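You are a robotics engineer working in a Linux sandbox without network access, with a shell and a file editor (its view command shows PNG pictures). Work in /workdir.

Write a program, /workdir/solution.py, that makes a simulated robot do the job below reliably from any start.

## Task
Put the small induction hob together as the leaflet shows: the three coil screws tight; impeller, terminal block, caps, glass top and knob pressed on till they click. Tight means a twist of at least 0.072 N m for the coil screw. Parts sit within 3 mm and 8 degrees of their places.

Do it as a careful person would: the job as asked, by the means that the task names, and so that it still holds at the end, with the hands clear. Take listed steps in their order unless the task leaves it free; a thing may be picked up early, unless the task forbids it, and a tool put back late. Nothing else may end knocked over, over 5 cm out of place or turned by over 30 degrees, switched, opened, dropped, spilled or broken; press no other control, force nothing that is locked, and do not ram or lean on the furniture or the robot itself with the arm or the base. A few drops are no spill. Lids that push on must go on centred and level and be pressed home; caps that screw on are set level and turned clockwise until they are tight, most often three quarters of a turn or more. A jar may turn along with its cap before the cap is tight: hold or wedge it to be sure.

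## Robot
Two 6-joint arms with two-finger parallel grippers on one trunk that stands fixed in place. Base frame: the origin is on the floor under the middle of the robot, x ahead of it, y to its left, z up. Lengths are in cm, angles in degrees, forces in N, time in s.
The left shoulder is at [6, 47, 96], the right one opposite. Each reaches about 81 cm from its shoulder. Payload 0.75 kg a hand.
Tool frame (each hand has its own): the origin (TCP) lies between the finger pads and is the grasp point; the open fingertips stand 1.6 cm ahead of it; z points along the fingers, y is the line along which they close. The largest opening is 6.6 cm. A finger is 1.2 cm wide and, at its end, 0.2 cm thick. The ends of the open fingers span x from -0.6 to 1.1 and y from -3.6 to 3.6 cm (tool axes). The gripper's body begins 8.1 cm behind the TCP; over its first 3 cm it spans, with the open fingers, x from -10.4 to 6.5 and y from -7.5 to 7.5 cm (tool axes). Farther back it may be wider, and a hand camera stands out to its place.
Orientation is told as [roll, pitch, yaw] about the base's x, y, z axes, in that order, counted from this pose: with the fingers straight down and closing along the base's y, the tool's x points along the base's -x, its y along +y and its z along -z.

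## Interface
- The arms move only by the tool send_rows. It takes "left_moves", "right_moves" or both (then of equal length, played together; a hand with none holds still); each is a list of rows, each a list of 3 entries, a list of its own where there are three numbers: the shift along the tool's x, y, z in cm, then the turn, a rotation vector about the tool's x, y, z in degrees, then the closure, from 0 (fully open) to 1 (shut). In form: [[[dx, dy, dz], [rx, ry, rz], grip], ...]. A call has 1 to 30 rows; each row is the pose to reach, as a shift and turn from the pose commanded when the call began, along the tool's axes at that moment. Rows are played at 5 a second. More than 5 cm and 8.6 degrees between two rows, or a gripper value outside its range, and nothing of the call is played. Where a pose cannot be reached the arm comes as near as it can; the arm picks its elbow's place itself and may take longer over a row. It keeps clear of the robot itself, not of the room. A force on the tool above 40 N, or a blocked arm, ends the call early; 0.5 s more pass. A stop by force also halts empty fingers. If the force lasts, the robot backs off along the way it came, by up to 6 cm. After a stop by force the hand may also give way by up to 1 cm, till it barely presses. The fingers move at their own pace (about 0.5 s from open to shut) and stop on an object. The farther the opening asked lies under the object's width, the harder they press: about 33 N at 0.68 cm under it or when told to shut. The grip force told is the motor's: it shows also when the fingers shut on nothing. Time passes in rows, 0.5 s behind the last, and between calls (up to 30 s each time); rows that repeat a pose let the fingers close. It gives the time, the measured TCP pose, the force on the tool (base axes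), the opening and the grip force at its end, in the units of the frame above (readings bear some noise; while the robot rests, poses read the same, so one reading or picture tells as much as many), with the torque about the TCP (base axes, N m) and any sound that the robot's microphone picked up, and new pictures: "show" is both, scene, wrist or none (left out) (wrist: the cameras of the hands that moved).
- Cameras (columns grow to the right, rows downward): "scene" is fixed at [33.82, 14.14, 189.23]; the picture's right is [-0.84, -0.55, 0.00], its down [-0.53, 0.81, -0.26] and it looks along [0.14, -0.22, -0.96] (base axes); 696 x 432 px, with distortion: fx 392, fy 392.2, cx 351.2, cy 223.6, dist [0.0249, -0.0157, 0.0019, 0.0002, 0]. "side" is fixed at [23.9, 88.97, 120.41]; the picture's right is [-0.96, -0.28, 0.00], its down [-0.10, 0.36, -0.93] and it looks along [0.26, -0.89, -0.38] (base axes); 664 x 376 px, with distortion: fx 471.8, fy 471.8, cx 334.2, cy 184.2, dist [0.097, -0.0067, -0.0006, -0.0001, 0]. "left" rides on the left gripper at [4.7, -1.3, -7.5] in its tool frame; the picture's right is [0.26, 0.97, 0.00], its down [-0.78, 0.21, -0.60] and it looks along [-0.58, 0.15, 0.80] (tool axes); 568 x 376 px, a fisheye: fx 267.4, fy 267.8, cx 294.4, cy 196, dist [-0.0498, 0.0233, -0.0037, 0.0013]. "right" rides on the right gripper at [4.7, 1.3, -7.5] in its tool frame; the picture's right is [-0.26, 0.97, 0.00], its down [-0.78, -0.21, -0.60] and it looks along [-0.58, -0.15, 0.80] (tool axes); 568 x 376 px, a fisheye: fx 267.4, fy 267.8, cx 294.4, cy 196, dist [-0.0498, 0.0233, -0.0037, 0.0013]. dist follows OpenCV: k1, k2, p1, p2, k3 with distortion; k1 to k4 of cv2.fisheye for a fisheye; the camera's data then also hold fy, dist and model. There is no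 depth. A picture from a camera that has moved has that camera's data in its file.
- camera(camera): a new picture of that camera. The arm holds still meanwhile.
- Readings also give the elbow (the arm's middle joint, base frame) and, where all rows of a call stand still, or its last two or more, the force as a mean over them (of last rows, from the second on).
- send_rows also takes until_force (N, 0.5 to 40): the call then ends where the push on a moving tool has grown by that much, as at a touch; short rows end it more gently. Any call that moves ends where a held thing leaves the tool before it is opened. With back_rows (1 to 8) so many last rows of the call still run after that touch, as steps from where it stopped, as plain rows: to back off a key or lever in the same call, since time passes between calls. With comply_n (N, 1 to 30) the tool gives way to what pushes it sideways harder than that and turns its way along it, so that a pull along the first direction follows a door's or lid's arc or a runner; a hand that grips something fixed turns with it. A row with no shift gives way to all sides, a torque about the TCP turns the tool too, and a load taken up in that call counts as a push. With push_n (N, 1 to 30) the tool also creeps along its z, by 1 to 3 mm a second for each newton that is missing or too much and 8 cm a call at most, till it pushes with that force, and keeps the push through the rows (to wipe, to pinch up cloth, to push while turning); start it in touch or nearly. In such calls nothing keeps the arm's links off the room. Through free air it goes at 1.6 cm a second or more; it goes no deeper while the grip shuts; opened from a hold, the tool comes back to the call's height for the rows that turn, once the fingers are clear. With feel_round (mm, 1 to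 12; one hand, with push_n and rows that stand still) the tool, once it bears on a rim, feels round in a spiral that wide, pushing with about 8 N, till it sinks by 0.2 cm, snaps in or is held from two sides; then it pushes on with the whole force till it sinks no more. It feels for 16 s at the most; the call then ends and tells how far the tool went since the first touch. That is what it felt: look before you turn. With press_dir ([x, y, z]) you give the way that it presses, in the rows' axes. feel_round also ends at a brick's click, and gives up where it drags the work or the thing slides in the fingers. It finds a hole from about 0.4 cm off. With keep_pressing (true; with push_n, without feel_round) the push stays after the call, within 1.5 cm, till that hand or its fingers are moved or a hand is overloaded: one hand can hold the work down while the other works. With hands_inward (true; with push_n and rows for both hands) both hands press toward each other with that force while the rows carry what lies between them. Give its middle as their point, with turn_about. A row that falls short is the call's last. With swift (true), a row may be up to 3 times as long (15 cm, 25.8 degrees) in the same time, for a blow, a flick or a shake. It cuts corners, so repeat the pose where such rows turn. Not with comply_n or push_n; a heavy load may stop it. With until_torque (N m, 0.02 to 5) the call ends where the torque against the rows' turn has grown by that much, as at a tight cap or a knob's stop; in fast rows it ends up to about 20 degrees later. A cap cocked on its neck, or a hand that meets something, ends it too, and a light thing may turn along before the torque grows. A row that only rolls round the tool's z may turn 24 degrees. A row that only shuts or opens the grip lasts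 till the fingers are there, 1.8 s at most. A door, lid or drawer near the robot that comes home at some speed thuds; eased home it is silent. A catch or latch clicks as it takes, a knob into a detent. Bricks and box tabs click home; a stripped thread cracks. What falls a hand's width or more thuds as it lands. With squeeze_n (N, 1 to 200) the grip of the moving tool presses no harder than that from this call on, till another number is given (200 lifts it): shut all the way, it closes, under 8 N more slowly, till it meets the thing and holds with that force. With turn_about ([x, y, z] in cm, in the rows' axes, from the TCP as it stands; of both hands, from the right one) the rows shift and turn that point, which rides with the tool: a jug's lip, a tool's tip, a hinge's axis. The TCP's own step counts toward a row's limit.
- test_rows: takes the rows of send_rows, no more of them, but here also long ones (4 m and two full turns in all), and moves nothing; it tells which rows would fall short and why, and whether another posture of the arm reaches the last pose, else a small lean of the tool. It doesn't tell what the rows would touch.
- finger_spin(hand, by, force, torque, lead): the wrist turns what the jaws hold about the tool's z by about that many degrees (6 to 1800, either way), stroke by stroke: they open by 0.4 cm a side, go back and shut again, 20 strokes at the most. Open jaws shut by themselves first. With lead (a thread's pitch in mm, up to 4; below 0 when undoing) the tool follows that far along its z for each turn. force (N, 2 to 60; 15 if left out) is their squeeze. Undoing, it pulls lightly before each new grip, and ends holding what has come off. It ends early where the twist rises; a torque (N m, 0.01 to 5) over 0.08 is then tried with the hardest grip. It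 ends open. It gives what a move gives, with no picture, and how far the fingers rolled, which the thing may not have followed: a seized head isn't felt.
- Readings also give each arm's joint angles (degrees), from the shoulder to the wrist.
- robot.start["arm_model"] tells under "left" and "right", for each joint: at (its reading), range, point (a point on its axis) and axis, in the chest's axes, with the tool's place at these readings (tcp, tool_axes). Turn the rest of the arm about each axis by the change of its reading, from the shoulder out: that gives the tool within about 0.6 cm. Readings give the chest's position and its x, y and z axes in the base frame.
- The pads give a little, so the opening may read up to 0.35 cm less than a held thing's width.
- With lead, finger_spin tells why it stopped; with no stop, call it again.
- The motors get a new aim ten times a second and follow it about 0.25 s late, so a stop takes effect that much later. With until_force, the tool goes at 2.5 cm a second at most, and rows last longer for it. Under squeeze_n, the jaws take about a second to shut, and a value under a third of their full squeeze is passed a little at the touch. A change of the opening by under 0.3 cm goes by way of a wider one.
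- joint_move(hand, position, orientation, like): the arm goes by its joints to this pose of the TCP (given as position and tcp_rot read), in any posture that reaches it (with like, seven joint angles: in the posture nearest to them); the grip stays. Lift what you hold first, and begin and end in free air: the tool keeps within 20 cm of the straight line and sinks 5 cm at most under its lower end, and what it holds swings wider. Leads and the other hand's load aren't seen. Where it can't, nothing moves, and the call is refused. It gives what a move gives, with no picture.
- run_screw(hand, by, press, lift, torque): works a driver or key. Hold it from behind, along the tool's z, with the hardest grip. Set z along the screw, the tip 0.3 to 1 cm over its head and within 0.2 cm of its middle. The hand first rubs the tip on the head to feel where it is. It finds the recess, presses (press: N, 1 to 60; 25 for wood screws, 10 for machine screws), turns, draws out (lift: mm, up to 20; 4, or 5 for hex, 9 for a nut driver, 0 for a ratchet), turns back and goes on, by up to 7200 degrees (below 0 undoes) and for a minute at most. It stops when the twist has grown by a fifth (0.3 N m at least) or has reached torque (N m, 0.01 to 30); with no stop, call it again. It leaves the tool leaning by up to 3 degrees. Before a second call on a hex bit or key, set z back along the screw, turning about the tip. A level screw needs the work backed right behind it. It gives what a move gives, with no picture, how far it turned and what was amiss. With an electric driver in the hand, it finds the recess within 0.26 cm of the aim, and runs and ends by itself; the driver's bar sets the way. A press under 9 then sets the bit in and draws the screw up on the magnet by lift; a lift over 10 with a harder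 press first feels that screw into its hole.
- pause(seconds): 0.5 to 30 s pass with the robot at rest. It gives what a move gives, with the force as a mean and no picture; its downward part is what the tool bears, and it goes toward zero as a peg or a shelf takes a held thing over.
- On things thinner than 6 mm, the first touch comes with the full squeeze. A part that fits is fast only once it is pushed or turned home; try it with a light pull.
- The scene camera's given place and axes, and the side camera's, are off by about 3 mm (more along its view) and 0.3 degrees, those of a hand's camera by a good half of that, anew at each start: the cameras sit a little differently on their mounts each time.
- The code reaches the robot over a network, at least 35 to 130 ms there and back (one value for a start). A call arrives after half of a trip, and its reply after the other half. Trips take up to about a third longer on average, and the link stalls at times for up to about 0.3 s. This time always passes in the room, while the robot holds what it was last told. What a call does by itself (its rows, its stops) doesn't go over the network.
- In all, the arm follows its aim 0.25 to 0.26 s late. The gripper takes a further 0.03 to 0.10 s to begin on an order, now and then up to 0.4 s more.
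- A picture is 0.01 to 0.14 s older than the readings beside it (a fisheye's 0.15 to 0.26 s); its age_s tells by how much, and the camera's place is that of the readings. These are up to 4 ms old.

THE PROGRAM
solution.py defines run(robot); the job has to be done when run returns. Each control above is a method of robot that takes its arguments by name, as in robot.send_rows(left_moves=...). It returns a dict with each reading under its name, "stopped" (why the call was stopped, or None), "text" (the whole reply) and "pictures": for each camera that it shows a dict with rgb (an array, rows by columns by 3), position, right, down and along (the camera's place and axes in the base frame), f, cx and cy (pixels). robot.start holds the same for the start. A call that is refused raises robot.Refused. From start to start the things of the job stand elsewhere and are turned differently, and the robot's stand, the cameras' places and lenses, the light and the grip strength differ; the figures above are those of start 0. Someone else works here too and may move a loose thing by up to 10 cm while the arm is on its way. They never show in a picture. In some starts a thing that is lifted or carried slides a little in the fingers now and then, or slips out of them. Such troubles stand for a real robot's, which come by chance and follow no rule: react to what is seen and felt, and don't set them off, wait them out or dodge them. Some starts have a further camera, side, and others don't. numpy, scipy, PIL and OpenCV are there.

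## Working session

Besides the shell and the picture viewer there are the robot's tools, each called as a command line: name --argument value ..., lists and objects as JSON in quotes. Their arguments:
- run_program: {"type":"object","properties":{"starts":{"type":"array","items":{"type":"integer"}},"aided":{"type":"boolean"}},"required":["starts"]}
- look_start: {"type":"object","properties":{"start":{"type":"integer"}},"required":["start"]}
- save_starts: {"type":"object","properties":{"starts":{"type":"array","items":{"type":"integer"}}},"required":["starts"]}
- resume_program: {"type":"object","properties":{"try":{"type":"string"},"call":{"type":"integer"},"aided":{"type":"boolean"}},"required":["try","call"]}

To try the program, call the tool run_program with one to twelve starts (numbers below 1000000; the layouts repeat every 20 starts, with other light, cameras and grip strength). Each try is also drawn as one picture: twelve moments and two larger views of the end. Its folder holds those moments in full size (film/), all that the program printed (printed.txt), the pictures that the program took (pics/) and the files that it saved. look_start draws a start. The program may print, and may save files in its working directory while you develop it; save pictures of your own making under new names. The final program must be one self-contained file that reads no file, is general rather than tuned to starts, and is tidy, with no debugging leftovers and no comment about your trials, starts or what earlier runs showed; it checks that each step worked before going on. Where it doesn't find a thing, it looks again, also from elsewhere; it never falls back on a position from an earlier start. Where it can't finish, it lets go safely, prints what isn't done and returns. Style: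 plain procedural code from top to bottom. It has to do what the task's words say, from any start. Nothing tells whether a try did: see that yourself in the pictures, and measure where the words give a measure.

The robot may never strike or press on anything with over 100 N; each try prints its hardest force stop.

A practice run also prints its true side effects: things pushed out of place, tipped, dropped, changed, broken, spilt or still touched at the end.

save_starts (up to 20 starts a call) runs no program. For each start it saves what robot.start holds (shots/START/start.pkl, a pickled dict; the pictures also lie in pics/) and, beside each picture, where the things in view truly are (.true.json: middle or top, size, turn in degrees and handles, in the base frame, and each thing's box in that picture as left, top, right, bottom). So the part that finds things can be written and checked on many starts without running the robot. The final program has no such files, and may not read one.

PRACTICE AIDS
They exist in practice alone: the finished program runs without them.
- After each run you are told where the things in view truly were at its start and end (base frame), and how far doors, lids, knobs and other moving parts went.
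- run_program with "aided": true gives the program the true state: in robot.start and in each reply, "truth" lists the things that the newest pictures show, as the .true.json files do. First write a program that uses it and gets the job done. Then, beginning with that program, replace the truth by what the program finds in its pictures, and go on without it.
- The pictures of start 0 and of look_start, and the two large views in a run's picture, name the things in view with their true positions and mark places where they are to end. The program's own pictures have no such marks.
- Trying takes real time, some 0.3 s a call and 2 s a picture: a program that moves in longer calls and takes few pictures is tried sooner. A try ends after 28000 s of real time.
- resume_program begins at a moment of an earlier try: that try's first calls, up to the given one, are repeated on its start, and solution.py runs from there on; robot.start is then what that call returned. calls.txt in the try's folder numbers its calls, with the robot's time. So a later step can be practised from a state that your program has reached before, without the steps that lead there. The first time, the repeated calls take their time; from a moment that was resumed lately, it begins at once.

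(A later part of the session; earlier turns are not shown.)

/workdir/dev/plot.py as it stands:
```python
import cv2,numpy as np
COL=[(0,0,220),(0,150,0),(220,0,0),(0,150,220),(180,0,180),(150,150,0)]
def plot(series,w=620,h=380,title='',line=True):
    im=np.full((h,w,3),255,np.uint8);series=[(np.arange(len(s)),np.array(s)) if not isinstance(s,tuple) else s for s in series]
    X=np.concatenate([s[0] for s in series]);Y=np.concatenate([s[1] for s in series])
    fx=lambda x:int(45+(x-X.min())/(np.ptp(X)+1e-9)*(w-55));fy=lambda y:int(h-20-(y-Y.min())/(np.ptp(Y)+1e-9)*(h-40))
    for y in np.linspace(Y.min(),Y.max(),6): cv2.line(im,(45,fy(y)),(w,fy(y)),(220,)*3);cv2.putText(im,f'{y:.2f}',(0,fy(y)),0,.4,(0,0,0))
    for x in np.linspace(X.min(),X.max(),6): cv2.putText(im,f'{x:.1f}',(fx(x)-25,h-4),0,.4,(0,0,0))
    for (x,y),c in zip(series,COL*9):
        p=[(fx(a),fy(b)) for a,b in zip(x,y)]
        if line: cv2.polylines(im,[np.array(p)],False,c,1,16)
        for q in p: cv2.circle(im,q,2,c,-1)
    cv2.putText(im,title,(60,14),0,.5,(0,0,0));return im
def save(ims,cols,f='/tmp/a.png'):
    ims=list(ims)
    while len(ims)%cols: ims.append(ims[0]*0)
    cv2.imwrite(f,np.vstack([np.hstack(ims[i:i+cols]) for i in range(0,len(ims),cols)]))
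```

```bash
cd /workdir && cat src/e_survey* src/f_plan*
```

```text
# ----------------------------------------------------------------------------
# Finding things
# ----------------------------------------------------------------------------

bench = SimpleNamespace(board=None, base=None, glass=None, things=[], rests=[])


def thing_at(shape, pose, name=None):
    """seat is its pose in the base's frame once it is fitted."""
    return SimpleNamespace(name=name, shape=shape, pose=pose, seat=None)


def level():
    return bench.board.pose[2, 3]


def rest_pose(arm):
    return hand_at(arm.shoulder + (27, 0, 2), 0)


def find_board(view):
    """The board as the scene camera shows it; the size of the coil's disc tells its height."""
    middle = (arms["left"].shoulder + arms["right"].shoulder) / 2 + (48, 0, 0)
    discs = [best_match(COIL[:1], [view], middle - (0, 0, drop), (30, 60), [0], 0.4) for drop in np.arange(3, 40, 1.5)]
    middle[2] = max(discs, key=lambda disc: disc[0])[1][2, 3] - 1
    rough = best_match(BOARD, [view], middle, 25, np.arange(-90, 90), 0.7)[1]
    boards = [best_match(BOARD, [view], rough[:3, 3] + (0, 0, rise), 4, yaw_of(rough) + np.arange(-2, 2.2, 0.5), 0.35)
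              for rise in np.arange(-4, 4.1, 0.5)]
    return thing_at(BOARD, max(boards, key=lambda board: board[0])[1])


def viewpoints(arm):
    """Poses from which a hand's camera covers its half of the board, from the outer end inward."""
    side = np.sign(arm.shoulder[1])
    poses = []
    for number, (x, y) in enumerate(((-9, 38), (9, 36), (8, 21), (-9, 24), (-10, 8), (4, 4))):
        way = carry(bench.board.pose, (x, side * y, 0)) - arm.shoulder
        yaw = bearing(way) + side * (18, -18)[number % 2]
        tip = way[:2] - polar(6, yaw)
        lean = np.clip((norm(tip) - 48) * 1.5, -10, 14)
        tip = arm.shoulder[:2] + polar(min(norm(tip), 60), bearing(tip))
        poses.append(hand_at((*tip, level() + (17 if number == 0 else 11)), yaw, lean))
    return poses


def features_of(view):
    """Distinct spots in a picture laid flat on the board: their places there, rays and descriptions."""
    cell = 0.13
    corner = (*(view.pose[:2, 3] + 15 * view.pose[:2, 2] - 32), level())
    grid = grid_of(corner, (500, 500), cell)
    pixels = project(view, grid)
    usable = (sample(view.free, pixels) > 0.9) & (norm(grid - view.pose[:3, 3], axis=-1) < 42)
    grey = np.sqrt(sample(view.image, pixels, cv2.INTER_CUBIC).mean(-1).clip(0, 2)) * 180
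    spots, descriptions = cv2.SIFT_create(1500, contrastThreshold=0.006).detectAndCompute(
        grey.astype(np.uint8), cv2.erode(usable.astype(np.uint8), np.ones((9, 9))))
    places = np.array([(spot.pt[1], spot.pt[0], 0) for spot in spots]) * cell + corner
    return places, carry(inv(view.pose), places), descriptions


def align_arms(views):
    """Fit the arms' errors so that the rays to each spot that two pictures share meet; gives the spots."""
    features = [features_of(view) for view in views]
    numbers, rays = [], []
    for (i, first), (j, second) in itertools.combinations(enumerate(features), 2):
        near = (cdist(first[0], second[0]) < 8).astype(np.uint8)
        for best, *rest in filter(None, cv2.BFMatcher().knnMatch(first[2], second[2], 2, near)):
            if rest and best.distance < min(0.7 * rest[0].distance, 220):
                numbers.append((i, j))
                rays.append((first[1][best.queryIdx], second[1][best.trainIdx]))
    numbers, rays = np.transpose(numbers), np.swapaxes(rays, 0, 1)

    def crossings():
        poses = np.array([view.pose for view in views])[numbers]
        (a, b), (u, v) = poses[..., :3, 3], np.einsum("knij,knj->kni", poses[..., :3, :3], rays)
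        normal = np.cross(u, v)
        size = norm(normal, axis=1)
        return ((b - a) * normal).sum(1) / size, a + u * ((np.cross(b - a, v) * normal).sum(1) / size ** 2)[:, None]

    def misfit(errors, weights):
        set_errors(errors, views)
        return np.r_[crossings()[0] * weights, errors / np.tile(ERROR_SPREAD, 2)]

    errors = np.r_[arms["left"].errors, arms["right"].errors]
    for scale in (2, 1, 0.5, 0.3, 0.15, 0.1, 0.06, 0.06):
        weights = 1 / np.hypot(scale, crossings()[0])
        errors = least_squares(misfit, errors, args=(weights ** 2 * scale,), method="lm", ftol=1e-2).x
        set_errors(errors, views)
    gaps, spots = crossings()
    heights = spots[abs(gaps) < 0.08, 2]
    votes = (abs(heights - heights[:, None]) < 0.2).sum(1) * np.exp(-0.5 * (heights - level()) ** 2)
    bench.board.pose[2, 3] = heights[votes.argmax()]


def set_errors(numbers, views):
    for arm, errors in zip(arms.values(), numbers[:30].reshape(2, 15)):
        arm.errors = errors.copy()
    for view in views:
        place_view(view)


def calibrate(views, things, widths):
    """Fit both arms' errors, the board's height and the things' places to all the pictures at once."""
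    starts = [thing.pose for thing in things]

    def arrange(numbers):
        set_errors(numbers, views)
        for thing, start, (x, y, yaw) in zip(things, starts, numbers[31:].reshape(-1, 3)):
            thing.pose = start @ shift(x, y, numbers[30]) @ turn(z=yaw)

    numbers = np.r_[arms["left"].errors, arms["right"].errors, np.zeros(1 + 3 * len(things))]
    arrange(numbers)
    for view in views:
        mask_view(view)
    sightings = [sighting(view, thing, things) for view in views for thing in things] + [finger_sighting(view) for view in views]
    adjust(sightings, arrange, np.r_[ERROR_SPREAD, ERROR_SPREAD, np.ones(len(numbers) - 30)], widths, numbers)
    return support_of(sightings)


def blank_out(views, things):
    """Copies of the views in which these things are masked."""
    corners = np.array(list(itertools.product((1, -1), repeat=2)))[:, None]
    copies = []
    for view in views:
        free = view.free.copy()
        for thing in things:
            for solid in thing.shape:
                plan = corners * (solid.hx - solid.corner, solid.hy - solid.corner) + polar(solid.corner + 0.2, np.arange(0, 360, 20)).T
                plan = np.vstack([carry(turn(z=solid.yaw), np.insert(plan.reshape(-1, 2), 2, 0, axis=1))[:, :2] + solid[:2], outline(solid)[0]])
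                points = carry(thing.pose, np.vstack([np.insert(plan, 2, z, axis=1) for z in (solid.z0, solid.z1)]))
                points = points[(points - view.pose[:3, 3]) @ view.pose[:3, 2] > 0]
                if len(points):
                    cv2.fillConvexPoly(free, cv2.convexHull(project(view, points).round().astype(np.int32)), 0)
        copies.append(SimpleNamespace(**{**vars(view), "free": free}))
    return copies


def tint_map(tint, views, places, height):
    """How well the colour at a height above each place fits a tint, from 0 to 1."""
    board = plan_view(views, places[::4, ::4] * (1, 1, 0), level())[..., 2:]
    board = np.median(board[board.min(-1) >= min(0.1, board.min(-1).max())], axis=0)
    colour = cv2.blur(plan_view(views, places, height)[..., 2:], (3, 3))
    return np.clip(np.log((colour + 0.02) / (board + 0.02)) @ tint, 0, 1)


def find(name, views, middle, reach):
    """The likeliest thing of a kind that stands within reach of the middle, and how sure that is."""
    kind = KINDS[name]
    size = max(norm(solid[:2]) + max(solid.hx, solid.hy) for solid in kind.shape if "t" in solid.use)
    cell = min(0.08 + 0.03 * size, 0.4)
    yaws = np.linspace(0, kind.period, int(np.radians(kind.period) * size / cell / 1.5) + 1, endpoint=False)
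    guesses = []
    for foot in kind.feet:
        scores, places = match(kind.shape, views, np.r_[middle[:2], level() + foot], reach, yaws, cell)
        fit = np.ones(places.shape[:2])
        if kind.tint:
            fit = 0.4 + 0.6 * tint_map(kind.tint, views, places, kind.shape[0].z1)
        best = scores.max(0) * fit
        for _ in range(5):
            i, j = np.unravel_index(best.argmax(), best.shape)
            nearest = min(norm(view.pose[:3, 3] - places[i, j]) for view in views)
            near = [view for view in views if norm(view.pose[:3, 3] - places[i, j]) < nearest + 15]
            for flip in (0, kind.period / 2) if name in ("base", "fan frame") else (0,):
                thing = thing_at(kind.shape, shift(*places[i, j]) @ turn(z=yaws[scores[:, i, j].argmax()] + flip), name)
                support = refit(thing, near, FLAT * (1, 1, 1, 1, 1, bool(kind.period) + 1e-4), widths=(2, 1.5, 1, 1))
                guesses.append((0.6 * support * fit[i, j] + 0.4 * best[i, j], thing))
            best[norm(places - places[i, j], axis=-1) < 1.5] = -1
    return max(guesses, key=lambda guess: guess[0])


def find_all(names, views):
    """Find these things on the board one after the other, each in what the earlier ones leave in view."""
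    things = []
    reach = abs(bench.board.pose[:2, :2]) @ BOARD[0][2:4] + 1
    for name in names:
        sureness, thing = find(name, views, bench.board.pose[:3, 3], reach)
        thing.sureness = sureness
        if sureness > 0.3:
            things.append(thing)
            views = blank_out(views, [thing])
    return things


def survey():
    """Look the board over with all cameras, learn the arms' errors, and find every thing."""
    for arm in arms.values():
        go_through({arm.name: [shift(z=4) @ aimed(arm), rest_pose(arm)]})
    bench.board = find_board(look())
    views = []
    for arm in arms.values():
        for pose in viewpoints(arm):
            go(arm, within_reach(arm, pose))
            views.append(look(arm))
        go(arm, rest_pose(arm))
    align_arms(views)
    yaws = yaw_of(bench.board.pose) + np.arange(-1.5, 1.6, 0.5)
    bench.board.pose = best_match(BOARD, views, bench.board.pose[:3, 3], 2.5, yaws, 0.3)[1]
    things = find_all(list(KINDS)[:3], views)
    for widths in (5, 5, 4, 4, 3, 3, 2, 2, 1.5, 1.5, 1), (2, 2, 1.5, 1.5, 1, 1, 1):
        calibrate(views, [bench.board, *things], widths)
    names = [name for name in KINDS for _ in range(max(1, sum(step[0] == name for step in STEPS)))]
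    bench.things = find_all(names, views)
    calibrate(views, [bench.board, *bench.things], (2, 1.5, 1, 1))
    bench.glass, bench.base = bench.things[:2]
    bench.home = bench.base.pose
    for thing in bench.things:
        kind = KINDS[thing.name]
        askew = yaw_of(inv(bench.base.pose) @ thing.pose)
        thing.pose = thing.pose @ turn(z=(wrap(askew, kind.period) if kind.period else 0) - askew)
        if kind.rest:
            bench.rests.append(thing_at(kind.rest, thing.pose))


# ----------------------------------------------------------------------------
# Planning: how to hold each part, and where the base has to stand for it
# ----------------------------------------------------------------------------

LEANS = (0, 8, 14, 20, 25, 30, 35)
BASE_PLAN = [BASE[0]._replace(use="o")]

# Gripper's body, hand camera and bracket: least and most x, half width, and nearest z in the tool's frame.
BODY = [(-3.5, 3.5, 7.5, -8.1), (2.5, 6.8, 3.5, -7.0), (-10.4, -3, 2.6, -8.5)]

# take: the tool in the part's frame as it is picked up; put: the same as it is set in.
Way = namedtuple("Way", "arm grip take put cost")


def hand_cloud(gap):
    corners = finger_sections(gap, np.arange(FINGER[0, 0], FINGER[-1, 0], -0.35))
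    points = [corners.reshape(-1, 3), ((corners + corners[:, :, [1, 3, 0, 2]]) / 2).reshape(-1, 3)]
    for x0, x1, half, z in BODY:
        points.append(list(itertools.product(np.linspace(x0, x1, 6), np.arange(-half, half + 0.1, half / round(half)), (z, z - 2.5))))
    return np.vstack(points)


def clearance(poses, gap, things):
    """Room to spare round the hand at each pose; the farther from the fingertips, the more is asked for."""
    cloud = hand_cloud(gap)
    margins = np.minimum(0.12 * (FINGERTIP[2] - cloud[:, 2]), 0.6)
    points = cloud @ poses[:, :3, :3].swapaxes(1, 2) + poses[:, None, :3, 3]
    room = np.ones(points.shape[:2])
    for thing in things:
        local = carry(inv(thing.pose), points)
        near = (local[..., 2] < max(solid.z1 for solid in thing.shape) + 1.5) & (norm(local[..., :2], axis=-1) < radius_of(thing.shape) + 1.5)
        room[near] = np.minimum(room[near], distance_to(thing.shape, local[near]))
    return (room - margins).min(1)


def radius_of(shape):
    return max(norm(outline(solid)[0], axis=1).max() for solid in shape)


def strain(arm, poses):
    """How awkward it is for an arm to work at each pose: stretched out, or with the wrist rolled far."""
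    wrists = wrist_of(arm, poses)
    stretch = norm(wrists, axis=-1)
    roll = abs(wrap(bearing(poses[..., :2, 1].T) - 90 - bearing(wrists.T))).T
    cost = (np.maximum(stretch - 54, 0) / 3) ** 2 + (roll / 150) ** 2
    return np.where((stretch < REACH - 0.3) & (roll < 155), cost, np.inf)


def room_for(plan, poses, things):
    """How far a shape stays from the things, seen from above, at each of its poses."""
    room = np.full(len(poses), np.inf)
    for thing in things:
        points = np.vstack([outline(solid)[0] for solid in thing.shape if "o" in solid.use])
        points = points[np.unique((points / 0.7).round(), axis=0, return_index=True)[1]]
        points = carry(thing.pose, np.insert(points, 2, 0, axis=1))
        points = points[cdist(points[:, :2], poses[:, :2, 3]).min(1) < radius_of(plan) + 2]
        if len(points):
            local = (points - poses[:, None, :3, 3]) @ poses[:, :3, :3]
            room = np.minimum(room, distance_to([solid._replace(z0=-99, z1=99) for solid in plan], local).min(1))
    return room


def inside_board(points):
    """How far points lie inside the board's rim."""
    return (BOARD[0][2:4] - abs(carry(inv(bench.board.pose), points)[..., :2])).min(-1)


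def stands_firm(poses):
    """Whether the base has all its feet on the board."""
    feet = np.array([(x, y, 0) for x in (12.7, -12.7) for y in (10.3, -10.3)])
    return (inside_board(feet @ poses[:, :3, :3].swapaxes(1, 2) + poses[:, None, :3, 3]) > -0.2).all(1)


def lying_about():
    """All that is on the board beside the hob."""
    return [thing for thing in bench.things if thing.seat is None and thing is not bench.base] + bench.rests


def turning_place():
    """Where the base can turn right round, hanging least over the board's rim, once the glass is aside."""
    places = np.array([bench.home @ shift(x, y) for x in np.arange(-8, 8, 0.25) for y in np.arange(-8, 8, 0.25)])
    others = [thing for thing in lying_about() if thing is not bench.glass]
    room = room_for([drum(0, 0, radius_of(BASE_PLAN), 0, 1)], places, others)
    merit = 10 * np.minimum(room, 0.8) + inside_board(places[:, :3, 3]) - 0.1 * norm((places - bench.home)[:, :2, 3], axis=1)
    return places[merit.argmax(), :3, 3]


def grasp(grip, yaw, lean):
    """The tool in a part's frame, with the lowest corner of the fingertips at the grip's height."""
    sine = np.sin(np.radians(lean))
    return hand_at(np.add(grip.tip, (*polar(min(1.2 * sine, 0.3), yaw), 0.53 * sine)), yaw, lean)


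def ways_to_fit(part, seat, how, hob):
    """All the ways to hold a part that are clear both where it lies and at its seat among the hob's parts."""
    kind = KINDS[part.name]
    ways = []
    for grip in kind.grips:
        for lean in (0,) if how == "screw" else LEANS:
            grasps = np.array([grasp(grip, yaw, lean) for yaw in (grip.yaws if kind.period else ALL_ROUND)])
            room_here = clearance(part.pose @ grasps, grip.opening, bench.things)
            room_there = clearance(seat @ grasps, grip.opening, hob)
            for arm in arms.values():
                costs = np.where(room_here > 0, strain(arm, part.pose @ grasps), np.inf) + (lean / 18) ** 2
                for i in np.flatnonzero(room_there > 0):
                    k = i if kind.period else costs.argmin()
                    if costs[k] < np.inf:
                        ways.append(Way(arm, grip, grasps[k], grasps[i], costs[k]))
    return ways


def costs_of(ways, seats):
    """The cost of each way (rows) with the seat at each of these poses (columns)."""
    return np.array([way.cost + strain(way.arm, seats @ way.put) for way in ways] or [np.full(len(seats), np.inf)])


def plan_stations(steps):
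    """The base's pose for each of the steps that makes the whole of them easiest, counting its moves."""
    middle = turning_place()
    offsets = np.array([shift(x, y) @ turn(z=yaw) for x in np.arange(-11, 3, 0.5) for y in np.arange(-12, 12, 0.5)
                        for yaw in range(0, 360, 30)])
    stations = shift(*middle) @ turn(z=yaw_of(bench.home)) @ offsets
    stations = np.vstack([[bench.base.pose], stations[stands_firm(stations)]])
    loose = lying_about()
    hob = [thing_at(thing.shape, inv(bench.base.pose) @ thing.pose) for thing in bench.things
           if not any(thing is other for other in loose)]
    free = {id(thing): room_for(BASE_PLAN, stations, [thing]) > 0.45 for thing in loose}
    yaws = np.array([yaw_of(station) for station in stations]).round()
    tables = []
    for name, place, how in steps:
        part = next(thing for thing in loose if thing.name == name and id(thing) in free)
        usable = np.all(list(free.values()), axis=0)
        usable[0] = True
        costs = np.full(len(stations), 1e3)
        costs[usable] = costs_of(ways_to_fit(part, shift(*place), how, hob), stations[usable] @ shift(*place)).min(0).clip(0, 100)
        tables.append(costs)
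        hob.append(thing_at(part.shape, shift(*place)))
        del free[id(part)]
    ahead, choices = np.zeros(len(stations)), []
    for costs in tables[::-1]:
        here = costs + ahead
        ahead, choice = here.copy(), np.arange(len(stations))
        for yaw in set(yaws):
            elsewhere = here + 1.5 + abs(wrap(yaws - yaw)) / 30
            better = (yaws == yaw) & (here > elsewhere.min())
            ahead[better], choice[better] = elsewhere.min(), elsewhere.argmin()
        choices.append(choice)
    return stations[list(itertools.accumulate(choices[::-1], lambda at, choice: choice[at], initial=0))[1:]]
```

```bash
cd /workdir && cat src/g_slide* src/h_fit* dev/spy.py dev/x5.py dev/lib.py dev/show.py
```

```text
# ----------------------------------------------------------------------------
# Getting about, and sliding the base and the glass over the board
# ----------------------------------------------------------------------------

def aloft(arm, pose):
    """The pose, raised clear of everything on the board."""
    return within_reach(arm, shift(z=max(level() + 10 - tip_of(pose)[2], 0)) @ pose)


def travel(goals):
    """Take one hand or both up, across and down to their goals; a hand without a goal first gets out of the way."""
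    for hand, arm in arms.items():
        if hand not in goals and norm(miss(arm, rest_pose(arm))) > 3:
            go_through({hand: [aloft(arm, aimed(arm)), rest_pose(arm)]}, 4)
    go_through({hand: [aloft(arms[hand], aimed(arms[hand])), aloft(arms[hand], goal), within_reach(arms[hand], goal)]
                for hand, goal in goals.items()})


def on_board(pose):
    return shift(*pose[:2, 3], level()) @ turn(z=yaw_of(pose))


def set_pose(thing, pose):
    """Note a thing's new pose; what is fitted goes along with the base."""
    thing.pose = pose
    for part in bench.things:
        if part.seat is not None:
            part.pose = bench.base.pose @ part.seat


def track(poses):
    """Closely spaced poses on the board that lead through the given ones."""
    path = [on_board(poses[0])]
    for start, goal in zip(poses, poses[1:]):
        way, angle = (goal - start)[:2, 3], wrap(yaw_of(goal) - yaw_of(start))
        count = int(round(max(norm(way) / 0.8, abs(angle) / 3)))
        path += [on_board(shift(*way * i / count) @ start @ turn(z=angle * i / count)) for i in range(1, count + 1)]


def wall_holds():
    """Tool poses in the base's frame that pinch the top of its wall."""
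    holds = []
    for side in range(4):
        depth, half = (WALL.y, WALL.x) if side % 2 else (WALL.x, WALL.y)
        for along, facing, lean, cant in itertools.product(np.linspace(2.1 - half, half - 2.1, 11), (90, -90), (0, 15, 30), (0, 12, -12)):
            holds.append(turn(z=90 * side) @ shift(depth, along, WALL.top - 0.9) @ turn(y=cant) @ hand_at((0, 0, 0), facing, lean))
    return np.array(holds)


def stroke_costs(arm, holds, path, gap):
    """For each hold (rows), the worst strain from the path's start up to each of its poses (columns)."""
    costs = strain(arm, path @ holds[:, None]) + (np.array([tilt_of(hold @ DOWN) for hold in holds])[:, None] / 25) ** 2
    usable = np.flatnonzero(costs[:, 0] < np.inf)
    costs[usable[clearance(path[0] @ holds[usable], gap, bench.things + bench.rests) < 0.1]] = np.inf
    return np.maximum.accumulate(costs, axis=1)


def plan_stroke(path):
    """Holds for both hands that take the base farthest along a path, and the number of poses that they cover."""
    holds = wall_holds()
    left, right = (stroke_costs(arm, holds, path, 1.8) for arm in arms.values())
    bodies = (holds @ (-2, 0, -10, 1))[:, :3]
    apart = cdist(tip_of(holds), tip_of(holds))
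    spans = np.where((cdist(bodies, bodies) > 22) & (apart > 15), 40 / (apart + 1), np.inf)
    for end in np.flatnonzero(stands_firm(path) | (np.arange(len(path)) == len(path) - 1))[::-1]:
        pairs = left[:, end, None] + right[:, end] + spans
        if end and pairs.min() < np.inf:
            return dict(zip(arms, holds[list(np.unravel_index(pairs.argmin(), pairs.shape))])), end + 1
    raise Setback("no hold on the base")


def sliding_loads(tips, start, goal, friction):
    """Forces at one or two fingertips that slide a thing on four feet from one pose toward another."""
    feet = polar(16, np.arange(45, 360, 90)).T @ np.eye(2, 3)
    pulls = carry(goal, feet) - carry(start, feet)
    pulls *= friction / 4 / (norm(pulls, axis=1, keepdims=True) + 1e-9)
    moment = np.cross(carry(start, feet) - tips.mean(0), pulls).sum(0) * (0, 0, 1)
    levers = tips - tips.mean(0)
    return pulls.sum(0) / len(tips) + np.cross(moment, levers) / ((levers ** 2).sum() + 1e-9)


def felt_pose(holds):
    """Where the hands have the thing that they hold."""
    poses = [arms[hand].pose @ inv(hold) for hand, hold in holds.items()]
    tips, points = tip_of(np.array([arms[hand].pose for hand in holds])), tip_of(np.array(list(holds.values())))
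    yaw = bearing(tips[1] - tips[0]) - bearing(points[1] - points[0]) if len(holds) > 1 else yaw_of(poses[0])
    return shift(*tips.mean(0)) @ turn(z=yaw) @ shift(*-points.mean(0))


def take_hold(thing, holds, opening, width):
    """Look where a large thing stands and grip it; gives the holds as they came out."""
    hands = [arms[hand] for hand in holds]
    for arm in hands:
        arm.grip = closure(opening)
    travel({hand: shift(z=4) @ thing.pose @ hold for hand, hold in holds.items()})
    confirm(thing, [look(arm) for arm in hands])
    go_through({hand: [shift(z=2.4) @ thing.pose @ hold] for hand, hold in holds.items()})
    for arm in hands:
        learn_lead(arm)
    go_through({hand: [shift(z=z) @ thing.pose @ hold for z in (2.2, 0)] for hand, hold in holds.items()}, 0.8)
    if max(miss(arm, aimed(arm))[2] for arm in hands) > 0.45:
        raise Setback(f"the fingers landed on the {thing.name}")
    set_gap(hands, 0)
    if max(abs(arm.gap - width) for arm in hands) > 0.3 + 0.03 * width:
        raise Setback(f"the fingers missed the {thing.name}")
    return {arm.name: inv(on_board(thing.pose)) @ arm.pose for arm in hands}


def let_go(hands, opening):
    """Stop pushing, open the fingers where they are, and lift them clear."""
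    for arm in hands:
        arm.load = np.zeros(3)
    follow({arm.name: [arm.pose] for arm in hands})
    set_gap(hands, opening)
    go_through({arm.name: [within_reach(arm, shift(z=3.5) @ aimed(arm))] for arm in hands}, 1.2)


def slide(thing, holds, path, friction):
    """Slide a held thing along a path, pulling the harder the more it trails."""
    hands = [arms[hand] for hand in holds]
    extra = np.zeros((len(hands), 3))
    for poses in np.array_split(path[1:], np.ceil((len(path) - 1) / 3)):
        loads = sliding_loads(tip_of(np.array([arm.pose for arm in hands])), thing.pose, poses[-1], friction) + extra
        for arm, load in zip(hands, loads):
            arm.load = np.r_[load[:2], -2.5 * (thing is bench.base)]
        follow({hand: poses @ hold for hand, hold in holds.items()})
        set_pose(thing, on_board(felt_pose(holds)))
        lags = -np.array([miss(arm, aimed(arm)) for arm in hands])
        note("slide", six_of(thing.pose)[[0, 1, 5]], six_of(poses[-1])[[0, 1, 5]], lags.ravel(), loads[:, :2].ravel())
        if norm(lags, axis=1).max() > 3.5:
            raise Setback(f"the {thing.name} does not slide")
        extra = np.clip(extra + 0.5 * lags, -5, 5)


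def base_path(start, goal):
    """Straight to the goal or, to turn, by way of the turning place, with the feet kept on the board where there is room."""
    if abs(wrap(yaw_of(goal) - yaw_of(start))) < 8:
        return track([start, goal])
    middle = turning_place()
    path = track([start, *[shift(*middle) @ turn(z=yaw_of(pose)) for pose in (start, goal)], goal])
    inward = max((polar(0.25, angle) for angle in range(0, 360, 10)), key=lambda way: inside_board(middle + (*way, 0)))
    room = np.cumprod([room_for(BASE_PLAN, shift(*inward * i) @ path, lying_about()) > 1 for i in range(1, 10)], axis=0).sum(0)
    room[[0, -1]] = 0
    numbers = np.arange(len(path))
    return np.array([shift(*inward * (room + abs(numbers - i)).min()) @ path[i] for i in numbers])


def move_base(station):
    """Bring the base to a station, stroke by stroke."""
    base = bench.base
    for _ in range(12):
        if abs(wrap(yaw_of(station) - yaw_of(base.pose))) < 3 and norm((station - base.pose)[:2, 3]) < 0.7:
            return
        path = base_path(base.pose, station)
        holds, count = plan_stroke(path)
        slide(base, take_hold(base, holds, 1.8, 0.4), path[:count], 8.5)
        let_go(arms.values(), 1.8)
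    raise Setback("the base does not get to its station")


def handle_holds(sides=(1, -1)):
    """Tool poses in the glass's frame that span a handle."""
    return np.array([hand_at((0.75, side * 13.3 + np.sign(facing) * 0.9 * np.tan(np.radians(lean)), 0.85), facing, lean)
                     for side in sides for facing in (90, -90) for lean in range(0, 40, 5)])


def move_glass(goal):
    """Slide the glass to a place on the board by one of its handles."""
    glass, holds = bench.glass, handle_holds()
    for _ in range(5):
        path = track([glass.pose, goal])
        if len(path) < 2:
            return
        costs = np.array([stroke_costs(arm, holds, path, 6.3) for arm in arms.values()])
        count = (costs < np.inf).any((0, 1)).sum()
        if count < 2:
            break
        hand, i = np.unravel_index(costs[..., count - 1].argmin(), costs.shape[:2])
        arm = list(arms.values())[hand]
        slide(glass, take_hold(glass, {arm.name: holds[i]}, 6.3, 4.95), path[:count], 3)
        let_go([arm], 6.3)
    raise Setback("the glass does not get to its place")


def put_glass_aside():
    """Slide the glass away from the base, as far as the board bears it well."""
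    away = polar(1, bearing((bench.glass.pose - bench.base.pose)[:2, 3]))
    goals = np.array([shift(*away * distance) @ on_board(bench.glass.pose) for distance in np.arange(0, 12, 0.5)])
    others = [thing for thing in lying_about() if thing is not bench.glass]
    fine = (inside_board(goals[:, :3, 3]) > 7) & (room_for(GLASS[:3], goals, others) > 1)
    move_glass(goals[np.cumprod(fine[1:]).sum()])


def confirm(thing, views):
    """Correct a thing's pose by close pictures."""
    before = thing.pose
    support = refit(thing, views, FLAT + (0, 0, 0.08, 0.1, 0.1, 0), bench.things, (5, 4, 3, 3, 2, 2, 1.5, 1, 1))
    set_pose(thing, thing.pose)
    note("confirm", thing.name, round(support, 2), six_of(inv(before) @ thing.pose))
    if support < 0.35:
        raise Setback(f"the {thing.name} is not where it was")


def note(*words):
    print(round(link.time), f"v{len(VIEWS) - 1}", *words, file=open("notes.txt", "a"))


# ----------------------------------------------------------------------------
# Picking parts up and setting them in
# ----------------------------------------------------------------------------

def top_of(shape):
    return max(solid.z1 for solid in shape)


def refit_part(part, views, spread, widths=(5, 4, 3, 2, 1.5, 1, 1)):
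    before = part.pose
    support = refit(part, views, np.multiply(spread, (1, 1, 1, 1, 1, bool(KINDS[part.name].period) + 1e-4)), bench.things, widths)
    note("refit", part.name, round(support, 2), six_of(inv(before) @ part.pose))
    return support


def pick_up(part, way):
    """Take a part up; gives its pose in the tool's frame."""
    arm, grip = way.arm, way.grip
    arm.grip = closure(grip.opening)
    travel({arm.name: shift(z=3.5) @ part.pose @ way.take})
    if refit_part(part, [look(arm)], FLAT) < 0.4:
        raise Setback(f"the {part.name} is not where it was")
    goal = part.pose @ way.take
    settle(arm, shift(z=1.4) @ goal, 0.1)
    go(arm, shift(z=0.3) @ goal, 0.5)
    learn_lead(arm)
    go(arm, goal, 0.3)
    note("at grasp", miss(arm, goal), arm.force)
    if miss(arm, goal)[2] > 0.25:
        raise Setback(f"the fingers landed on the {part.name}")
    set_gap([arm], 0)
    note("closed", miss(arm, goal), arm.gap)
    if abs(arm.gap - grip.width) > 0.25:
        raise Setback(f"the fingers missed the {part.name}")
    held = shift(*-(miss(arm, goal) @ goal[:3, :3]) * (1, 0, 1)) @ inv(way.take)
    go(arm, within_reach(arm, shift(z=3) @ goal), 0.7)
    return held


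def see_in_hand(part, held, view):
    """Correct a held part's pose in the tool's frame; it can shift and swing between the pads."""
    pivot = shift(*FINGERTIP - (0, 0, 0.4))

    def arrange(numbers):
        part.pose = view.tool.pose @ pivot @ nudge(numbers) @ inv(pivot) @ held

    arrange(np.zeros(6))
    sightings = [sighting(view, part, bench.things)]
    loose = KINDS[part.name].period > 0
    numbers = adjust(sightings, arrange, (0.15, 0.03, 0.08, 0.3 + loose, 1 + 3 * loose, 0.01 + 2 * loose), (6, 5, 4, 3, 2, 1.5, 1, 1))
    note("in hand", round(support_of(sightings), 2), numbers)
    return inv(view.tool.pose) @ part.pose


def set_in(part, way, held, seat):
    """Bring a held part over its seat and lower it; gives how far it stays above."""
    arm, base = way.arm, bench.base
    held = held @ way.take @ inv(way.put)
    travel({arm.name: shift(z=4) @ base.pose @ seat @ inv(held)})
    views = []
    for height in (1.7, 1.4):
        view = look(arm)
        held = see_in_hand(part, held, view)
        views += blank_out([view], [part])
        confirm(base, views)
        VIEWS[-1]["after"] = [(t.name, t.pose) for t in bench.things]
        goal = base.pose @ seat @ inv(held)
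        settle(arm, shift(z=height) @ goal, 0.06 if height < 1.5 else 0.3)
    for height in (1.0, 0.7, 0.4, 0.15, -0.1):
        go(arm, shift(z=height) @ goal, 0.3)
        note("down", height, miss(arm, goal), arm.force)
        if miss(arm, goal)[2] > height + 0.22:
            break
    part.pose = arm.pose @ held
    look(arm)
    return goal


def press(arm, forces):
    """Press down harder and harder till there is a click; gives whether there was."""
    clicks = link.clicks
    for force in forces:
        arm.load = np.array([0, 0, -force])
        follow({arm.name: [shift(z=-0.05) @ arm.pose] * 3})
        note("press", force, tip_of(arm.pose), arm.force)
        if link.clicks > clicks:
            break
    arm.load = np.zeros(3)
    return link.clicks > clicks


def fit_part(name, place, how):
    part, seat = next(thing for thing in lying_about() if thing.name == name), shift(*place)
    hob = [thing_at(BASE, np.eye(4))] + [thing_at(thing.shape, thing.seat) for thing in bench.things if thing.seat is not None]
    ways = ways_to_fit(part, seat, how, hob)
    way = ways[costs_of(ways, (bench.base.pose @ seat)[None]).argmin()]
    note("----", name, way.arm.name, round(tilt_of(way.take @ DOWN)))
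    goal = set_in(part, way, pick_up(part, way), seat)
    if how == "click":
        press(way.arm, (5, 10, 15, 20))
    let_go([way.arm], way.grip.opening)
    part.pose = bench.base.pose @ seat
    view = look(way.arm)
    confirm(bench.base, [view])
    part.pose = bench.base.pose @ seat
    refit_part(part, [view], (0.05, 0.05, 0.3, 2, 2, 2))
    VIEWS[-1]["after"] = [(t.name, t.pose) for t in bench.things]
    part.seat = seat


import pickle,time
np.set_printoptions(suppress=True,linewidth=200,precision=2)
LOG=[];TAG=['']
class Spy:
    def __init__(s,r): s.r=r;s.start=r.start;s.Refused=r.Refused;s.last=r.start;s.note('start',{},r.start)
    def note(s,n,kw,r):
        if 'time' in r: s.last=r
        d={k:v for k,v in {**s.last,**r}.items() if k!='pictures'};d['pictures']={c:dict(p) for c,p in (r.get('pictures') or {}).items()};d['tag']=TAG[0];d['call']=n;d['kw']={k:v for k,v in kw.items() if 'moves' not in k}
        d['aim']={h:a.aim.copy() for h,a in arms.items() if hasattr(a,'aim')};d['cmd']={h:a.command for h,a in arms.items()};LOG.append(d)
        x=' | '.join(l for l in r['text'].split('\n') if not any(l.startswith(k) for k in ('time','left_','right_','chest','left joints allow','right joints allow')))
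        if x and n not in('camera','start'): print('  [%d] %s'%(len(LOG)-1,x[:300]))
        return r
    def __getattr__(s,n): return lambda **kw:s.note(n,kw,getattr(s.r,n)(**kw))
def say(a,t=''): print(len(LOG)-1,t,'t',link.time,'tip',carry(a.pose,FINGERTIP),'miss',miss(a,aimed(a)),'F',a.force,'gap',a.gap,a.grip_force)
import os,traceback,sys,types
_m=sys.modules['kit']=types.ModuleType('kit');_m.Solid=Solid;Solid.__module__='kit'
def keep(name):
    n=len(LOG)-1+BASECALL[0];pickle.dump((n,arms,vars(bench)),open(f'state_{name}.pkl','wb'));print('state',name,'call',n,'t',link.time)
BASECALL=[0]
def recall(path):
    n,a,b=pickle.load(open(path,'rb'));arms.update(a);vars(bench).update(b);BASECALL[0]=n
_look=look;VIEWS=[]
def look(arm=None):
    v=_look(arm);VIEWS.append(dict(i=len(LOG)-1,t=link.time,hand=arm and arm.name,errors={h:a.errors for h,a in arms.items()},mounts={h:a.mount for h,a in arms.items()},board=bench.board and bench.board.pose,things=[(t.name,t.pose,t.seat) for t in bench.things]));return v
def run(robot):
    spy=Spy(robot);link.robot=spy
    try:
        if RESUME: recall(RESUME);take_readings(robot.start)
        else: connect(spy)
        main()
    except Setback as e: print('SETBACK',e,traceback.format_exc()[-400:])
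    finally: pickle.dump(LOG,open('log.pkl','wb'));pickle.dump(VIEWS,open('views.pkl','wb'))
RESUME='/workdir/runs/020_start18/state_base.pkl'
def main():
    S=plan_stations(STEPS)
    for i in range(0,4):
        move_base(S[i]);keep(f'at{i}');fit_part(*STEPS[i])
    keep('end')
# loads the program's sources for offline work
import sys,glob,pickle,time
sys.path.insert(0,'/workdir/dev')
from plot import save,plot
for _f in sorted(glob.glob('/workdir/src/*.py'),key=lambda f:f.replace('b_','b1')): exec(compile(open(_f).read(),_f,'exec'))
np.set_printoptions(suppress=True,linewidth=200,precision=2)
def bgr(v,gain=1.4): return (255*(np.asarray(v.lens['rgb'])[...,::-1]/255)**(1/gain)).astype(np.uint8)
def overlay(v,ss,scale=2,mask=True):
    im=cv2.resize(bgr(v),None,fx=scale,fy=scale,interpolation=cv2.INTER_CUBIC)
    if mask: cv2.drawContours(im,[c*scale for c in cv2.findContours(v.free.astype(np.uint8),cv2.RETR_LIST,1)[0]],-1,(255,255,0),1)
    for s in ss:
        if len(s[2]):
            sup=edge_offsets(*s,1.2)[2]
            for u,k in zip(project(v,carry(s[1].pose,s[2][:,:3])),sup): cv2.circle(im,tuple(((u+.5)*scale-.5).round().astype(int)),1,(0,255,0) if k>.4 else (255,0,255),-1)
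    return im[::-1,::-1].copy() if v.arm else im
def load(run):
    L=pickle.load(open(glob.glob(f'/workdir/runs/{run}')[0]+'/log.pkl','rb'))
    connect(SimpleNamespace(start=L[0]));return L
def view_at(L,i):
    d=L[i];take_readings(d);c=list(d['pictures'])[0];return view_of(d['pictures'][c],arms.get(c))
TRUE=[('board',BOARD,55.77,-1.5,0),('base',BASE,59,-1.5,0),('glass',GLASS,59.2,27.5,0),('coil',COIL,64.3,-25.5,1),('module',MODULE,49.8,-23.5,1),('strip',STRIP,39.8,-1.5,1),('fan',FAN_FRAME,69.8,-41.5,0),('impeller',IMPELLER,60.3,-41.5,0),('terminal',TERMINAL,46.8,-34,0),('baffle',BAFFLE,46.8,-41.5,0),('holder',HOLDER,52.8,-43.5,0),('sensor',SENSOR,40.8,-32.5,.1),('knob',KNOB,40.8,-39,0)]+[('spring',SPRING,52.8,y,0) for y in(-34.5,-39)]+[('screw',SCREW,40.8,y,0) for y in(-17.5,-21.5,-25.5)]+[('cap',CAP,39.8,y,0) for y in(15,19.4,23.8,28.2)]
def true_things(): return [SimpleNamespace(name=n,shape=s,pose=shift(x,y,75.2+z)) for n,s,x,y,z in TRUE]
def sub(f,a,b):
    f='/workdir/src/'+f if '/' not in f else f
    s=open(f).read();assert a in s,(f,a);open(f,'w').write(s.replace(a,b))
def found(st='18'):
    L=load('016_start'+st);E,T=pickle.load(open(f'/workdir/dev/data/found{st}.pkl','rb'))
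    D=shift(59,-1.5,75.2)@inv(T[1][1])
    bench.things=[thing_at(KINDS[n].shape,shift(*(D@p)[:3,3]),n) for n,p in T];bench.glass,bench.base=bench.things[:2];bench.home=bench.base.pose
    bench.board=thing_at(BOARD,shift(55.77,-1.5,75.2));bench.rests=[thing_at(KINDS[t.name].rest,t.pose) for t in bench.things if KINDS[t.name].rest]
import types
_m=sys.modules['kit']=types.ModuleType('kit');_m.Solid=Solid;Solid.__module__='kit'
# show.py RUN cols size zoom idx... : crops round the fingertips with the model's edges; size 0 = whole
exec(open('/workdir/dev/lib.py').read())
def recorded(run):
    global L,VW
    L=pickle.load(open(glob.glob(f'/workdir/runs/{run}*')[0]+'/log.pkl','rb'));VW=pickle.load(open(glob.glob(f'/workdir/runs/{run}*')[0]+'/views.pkl','rb'));load('016_start1')
def get(k,after=True):
    d=VW[k]
    for h,a in arms.items(): a.errors=d['errors'][h];a.mount=d['mounts'][h]
    v=view_at(L,d['i']);bench.board=thing_at(BOARD,d['board'])
    bench.things=[thing_at(KINDS[t[0]].shape,t[1],t[0]) for t in (d.get('after',d['things']) if after else d['things'])]
    for t,u in zip(bench.things,d['things']): t.seat=u[2]
    if bench.things: bench.glass,bench.base=bench.things[:2]
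    return v
def crop(v,k,size,zoom,marks=True,at=None):
    im=overlay(v,[sighting(v,t,bench.things) for t in bench.things] if marks else [],zoom,False)
    if size:
        u=project(v,carry(v.tool.pose,(.8,0,3)) if at is None else at);u=(np.array(v.image.shape[1::-1])-1-u)*zoom
        im=cv2.getRectSubPix(im,(int(size*zoom),int(size*zoom*.8)),tuple(u))
    cv2.putText(im,str(k),(5,22),0,.7,(0,255,255),2);return im
if __name__=='__main__' and len(sys.argv)>4 and 'show' in sys.argv[0]:
    recorded(sys.argv[1]);ims=[]
    for a in sys.argv[5:]:
        k=int(a.strip('n'));ims.append(crop(get(k),k,int(sys.argv[3]),int(sys.argv[4]),'n' not in a))
    save(ims,int(sys.argv[2]))
```

```bash
cd /workdir && cat runs/021_start18/notes.txt | head -120; python dev/show.py 021 4 160 3 0 1 2 3 4 9 10 11 12 13 && echo ok
```

```text
161 v-1 ---- terminal block right 0
178 v0 refit terminal block 0.87 [-0.05  0.05  0.   -0.    0.   -0.15]
184 v0 at grasp [ 0.04 -0.1  -0.01] [1.3 0.3 1.8]
185 v0 closed [ 0.04 -0.15 -0.03] 3.54
196 v1 in hand 0.83 [ 0.   -0.   -0.09  0.36  0.44  0.22]
196 v1 confirm base 0.82 [ 0.09  0.11  0.08 -0.11 -0.01 -0.02]
199 v2 in hand 0.83 [ 0.02  0.   -0.05  0.17 -0.44 -0.06]
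199 v2 confirm base 0.84 [-0.01  0.01 -0.02 -0.16  0.03 -0.08]
204 v2 down 1.0 [-0.   -0.1   1.04] [ 0.  -0.2  3.2]
205 v2 down 0.7 [-0.17 -0.    0.52] [-2.7 -0.9  2.1]
206 v2 down 0.4 [-0.15 -0.02  0.3 ] [-1.4 -0.3  2.1]
208 v2 down 0.15 [-0.08  0.01  0.23] [-0.7  0.2  4.6]
209 v2 down -0.1 [-0.12  0.04  0.14] [-3.4 -2.3  8.8]
211 v3 press 5 [43.77 -9.04 76.61] [ 2.12  2.55 -1.82]
212 v3 press 10 [43.82 -9.13 76.7 ] [-4.11 -3.7  -0.5 ]
214 v3 press 15 [43.8  -9.12 76.59] [-4.68 -3.83 12.79]
215 v3 press 20 [43.81 -9.12 76.57] [-6.65 -5.52 24.22]
219 v4 confirm base 0.85 [-0.02  0.02  0.01 -0.04  0.01  0.16]
219 v4 refit terminal block 0.83 [0.08 0.02 0.27 0.59 0.2  0.3 ]
227 v6 confirm base 0.71 [ 0.07  0.07  0.01 -0.04 -0.08  0.28]
233 v6 slide [  57.6    -0.22 -178.37] [ 57.19  -0.49 179.35] [ 0.05 -0.36  0.05 -0.48  0.31  0.04] [0.63 5.7  4.4  1.13]
234 v6 slide [  58.3     1.52 -179.44] [ 58.21   1.26 179.35] [ 0.13 -0.32  0.03 -0.12  0.06  0.02] [0.51 4.77 2.32 2.77]
235 v6 slide [  58.27    2.12 -171.97] [  58.05    1.85 -174.6 ] [ 0.31 -0.32  0.01 -0.38  0.37  0.03] [-4.4   5.01  3.46 -4.14]
237 v6 slide [  58.87    2.   -163.51] [  58.8     1.85 -165.51] [ 0.34 -0.12  0.01 -0.27  0.31  0.04] [-3.78  3.39  4.75 -4.11]
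238 v6 slide [  59.6     2.   -154.45] [  59.55    1.85 -156.43] [ 0.35 -0.03 -0.01 -0.33  0.24  0.05] [-4.11  2.81  5.34 -3.09]
239 v6 slide [  60.03    2.11 -146.05] [  60.05    1.85 -147.35] [ 0.28 -0.12  0.02 -0.2  -0.06  0.07] [-4.64  1.87  5.37 -2.12]
240 v6 slide [  60.05    1.87 -136.42] [  60.05    1.85 -138.27] [ 0.33  0.22 -0.   -0.36  0.24  0.07] [-5.19  0.83  5.07 -1.37]
241 v6 slide [  60.2     2.03 -129.15] [  60.05    1.85 -129.18] [-0.14 -0.12 -0.03 -0.15 -0.24  0.09] [-5.44  0.18  5.27 -0.01]
242 v6 slide [  59.39    1.96 -120.15] [  59.3     1.85 -120.1 ] [-0.11 -0.06 -0.03 -0.07 -0.18  0.07] [-6.1  -0.81  4.35  0.54]
244 v6 slide [  58.47    2.01 -110.39] [  58.55    1.85 -111.02] [ 0.13  0.   -0.06 -0.06 -0.17  0.07] [-6.2  -1.75  4.4   1.54]
245 v6 slide [  57.98    2.03 -104.45] [  58.05    1.85 -104.96] [ 0.09 -0.03 -0.05 -0.03 -0.22  0.08] [-5.75 -2.94  4.2   2.36]
246 v6 slide [ 57.59   2.05 -97.77] [ 57.8    1.85 -98.91] [ 0.25  0.07 -0.08 -0.04 -0.26  0.11] [-5.09 -3.6   4.24  2.79]
259 v8 confirm base 0.77 [ 0.03 -0.09  0.11  0.01 -0.02 -0.7 ]
265 v8 slide [ 55.6    0.22 -94.82] [ 55.86   0.46 -94.37] [ 0.14  0.18 -0.05  0.37  0.14  0.02] [-1.78 -2.98 -3.94 -2.64]
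266 v8 slide [ 54.49  -0.85 -92.52] [ 54.71  -0.61 -92.1 ] [ 0.12  0.18 -0.06  0.32  0.16 -0.01] [-2.05 -2.67 -3.41 -2.56]
267 v8 slide [ 53.37  -1.94 -90.19] [ 53.56  -1.67 -89.83] [ 0.1   0.21 -0.04  0.28  0.2   0.01] [-2.21 -2.45 -3.25 -2.41]
271 v8 ---- fan frame right 25
281 v9 refit fan frame 0.78 [ 0.06 -0.01 -0.02  0.   -0.    0.46]
288 v9 at grasp [0.09 0.11 0.13] [-8.7  0.5  2.1]
289 v9 closed [0.12 0.11 0.11] 0.26
298 v10 in hand 0.65 [-0.03 -0.02 -0.01 -1.11 -1.48 -2.55]
298 v10 confirm base 0.82 [-0.02 -0.01  0.1   0.02 -0.02  0.32]
300 v11 in hand 0.66 [ 0.   -0.    0.01 -0.08 -0.2  -0.27]
300 v11 confirm base 0.69 [ 0.04  0.02 -0.01  0.04  0.05 -0.09]
307 v11 down 1.0 [-0.05 -0.09  0.96] [-2.2 -2.8  2.1]
308 v11 down 0.7 [ 0.   -0.05  0.6 ] [-2.7 -2.4  1.7]
309 v11 down 0.4 [-0.02 -0.04  0.34] [-2.1 -2.4  1.5]
311 v11 down 0.15 [ 0.   -0.04  0.1 ] [-0.1 -1.7  2.1]
312 v11 down -0.1 [ 0.02 -0.04  0.03] [-1.6 -2.3  3.4]
317 v13 confirm base 0.7 [-0.02  0.03 -0.02 -0.01  0.02 -0.03]
317 v13 refit fan frame 0.71 [ 0.01  0.03 -0.01  0.52 -0.78 -0.27]
317 v13 ---- air baffle right 14
325 v14 refit air baffle 0.91 [ 0.04 -0.01 -0.   -0.    0.    0.04]
331 v14 at grasp [0.04 0.05 0.06] [-4.3 -0.5  1.5]
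332 v14 closed [0.06 0.05 0.04] 0.17
340 v15 in hand 0.64 [-0.04 -0.    0.02 -0.25 -1.78  0.38]
340 v15 confirm base 0.67 [ 0.03  0.   -0.01  0.05  0.16  0.06]
344 v16 in hand 0.76 [-0.04 -0.    0.01 -0.27 -0.97 -0.2 ]
344 v16 confirm base 0.66 [ 0.01 -0.01 -0.01  0.06  0.11  0.04]
351 v16 down 1.0 [-0.02 -0.05  1.08] [-2.6 -2.1  3.6]
352 v16 down 0.7 [ 0.09 -0.03  0.91] [-0.1 -0.4  3.2]
354 v16 down 0.4 [ 0.07 -0.05  0.48] [0.7 1.  1.8]
355 v16 down 0.15 [ 0.07 -0.03  0.28] [1.7 2.  2.8]
357 v16 down -0.1 [ 0.09 -0.03  0.15] [0.4 0.8 5.5]
362 v18 confirm base 0.64 [-0.02 -0.01  0.02  0.04  0.06 -0.1 ]
362 v18 refit air baffle 0.9 [ 0.01  0.01  0.06 -0.61  0.4   0.02]
362 v18 ---- impeller right 0
369 v19 refit impeller 0.89 [ 0.    0.03 -0.    0.    0.   -0.  ]
374 v19 at grasp [0.29 0.03 0.06] [-0.4  0.4  1.3]
375 v19 closed [ 0.18 -0.05  0.  ] 2.29
383 v20 in hand 0.67 [ 0.12 -0.    0.01 -0.    0.07 -0.  ]
383 v20 confirm base 0.81 [-0.05 -0.25  0.02 -0.02  0.    0.37]
385 v21 in hand 0.74 [-0.   -0.    0.02 -0.01  0.17 -0.  ]
385 v21 confirm base 0.79 [ 0.02 -0.02  0.01 -0.06 -0.01 -0.08]
389 v21 down 1.0 [-0.12 -0.17  0.99] [-5.7 -5.9  4.3]
391 v21 down 0.7 [-0.09 -0.16  0.98] [-6.6 -5.4  6.8]
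392 v22 press 5 [ 45.96 -11.    78.72] [ 3.93  3.34 -0.38]
394 v22 press 10 [ 45.98 -10.98  78.11] [0.59 1.2  4.81]
395 v22 press 15 [ 46.09 -10.9   77.97] [-2.93 -2.35 18.05]
396 v22 press 20 [ 46.11 -10.89  77.96] [-6.97 -6.13 25.5 ]
400 v23 confirm base 0.67 [ 0.09  0.13  0.09  0.08  0.01 -0.68]
400 v23 refit impeller 0.68 [ 0.06  0.1   0.23 -4.26  0.7  -0.  ]
ok
```

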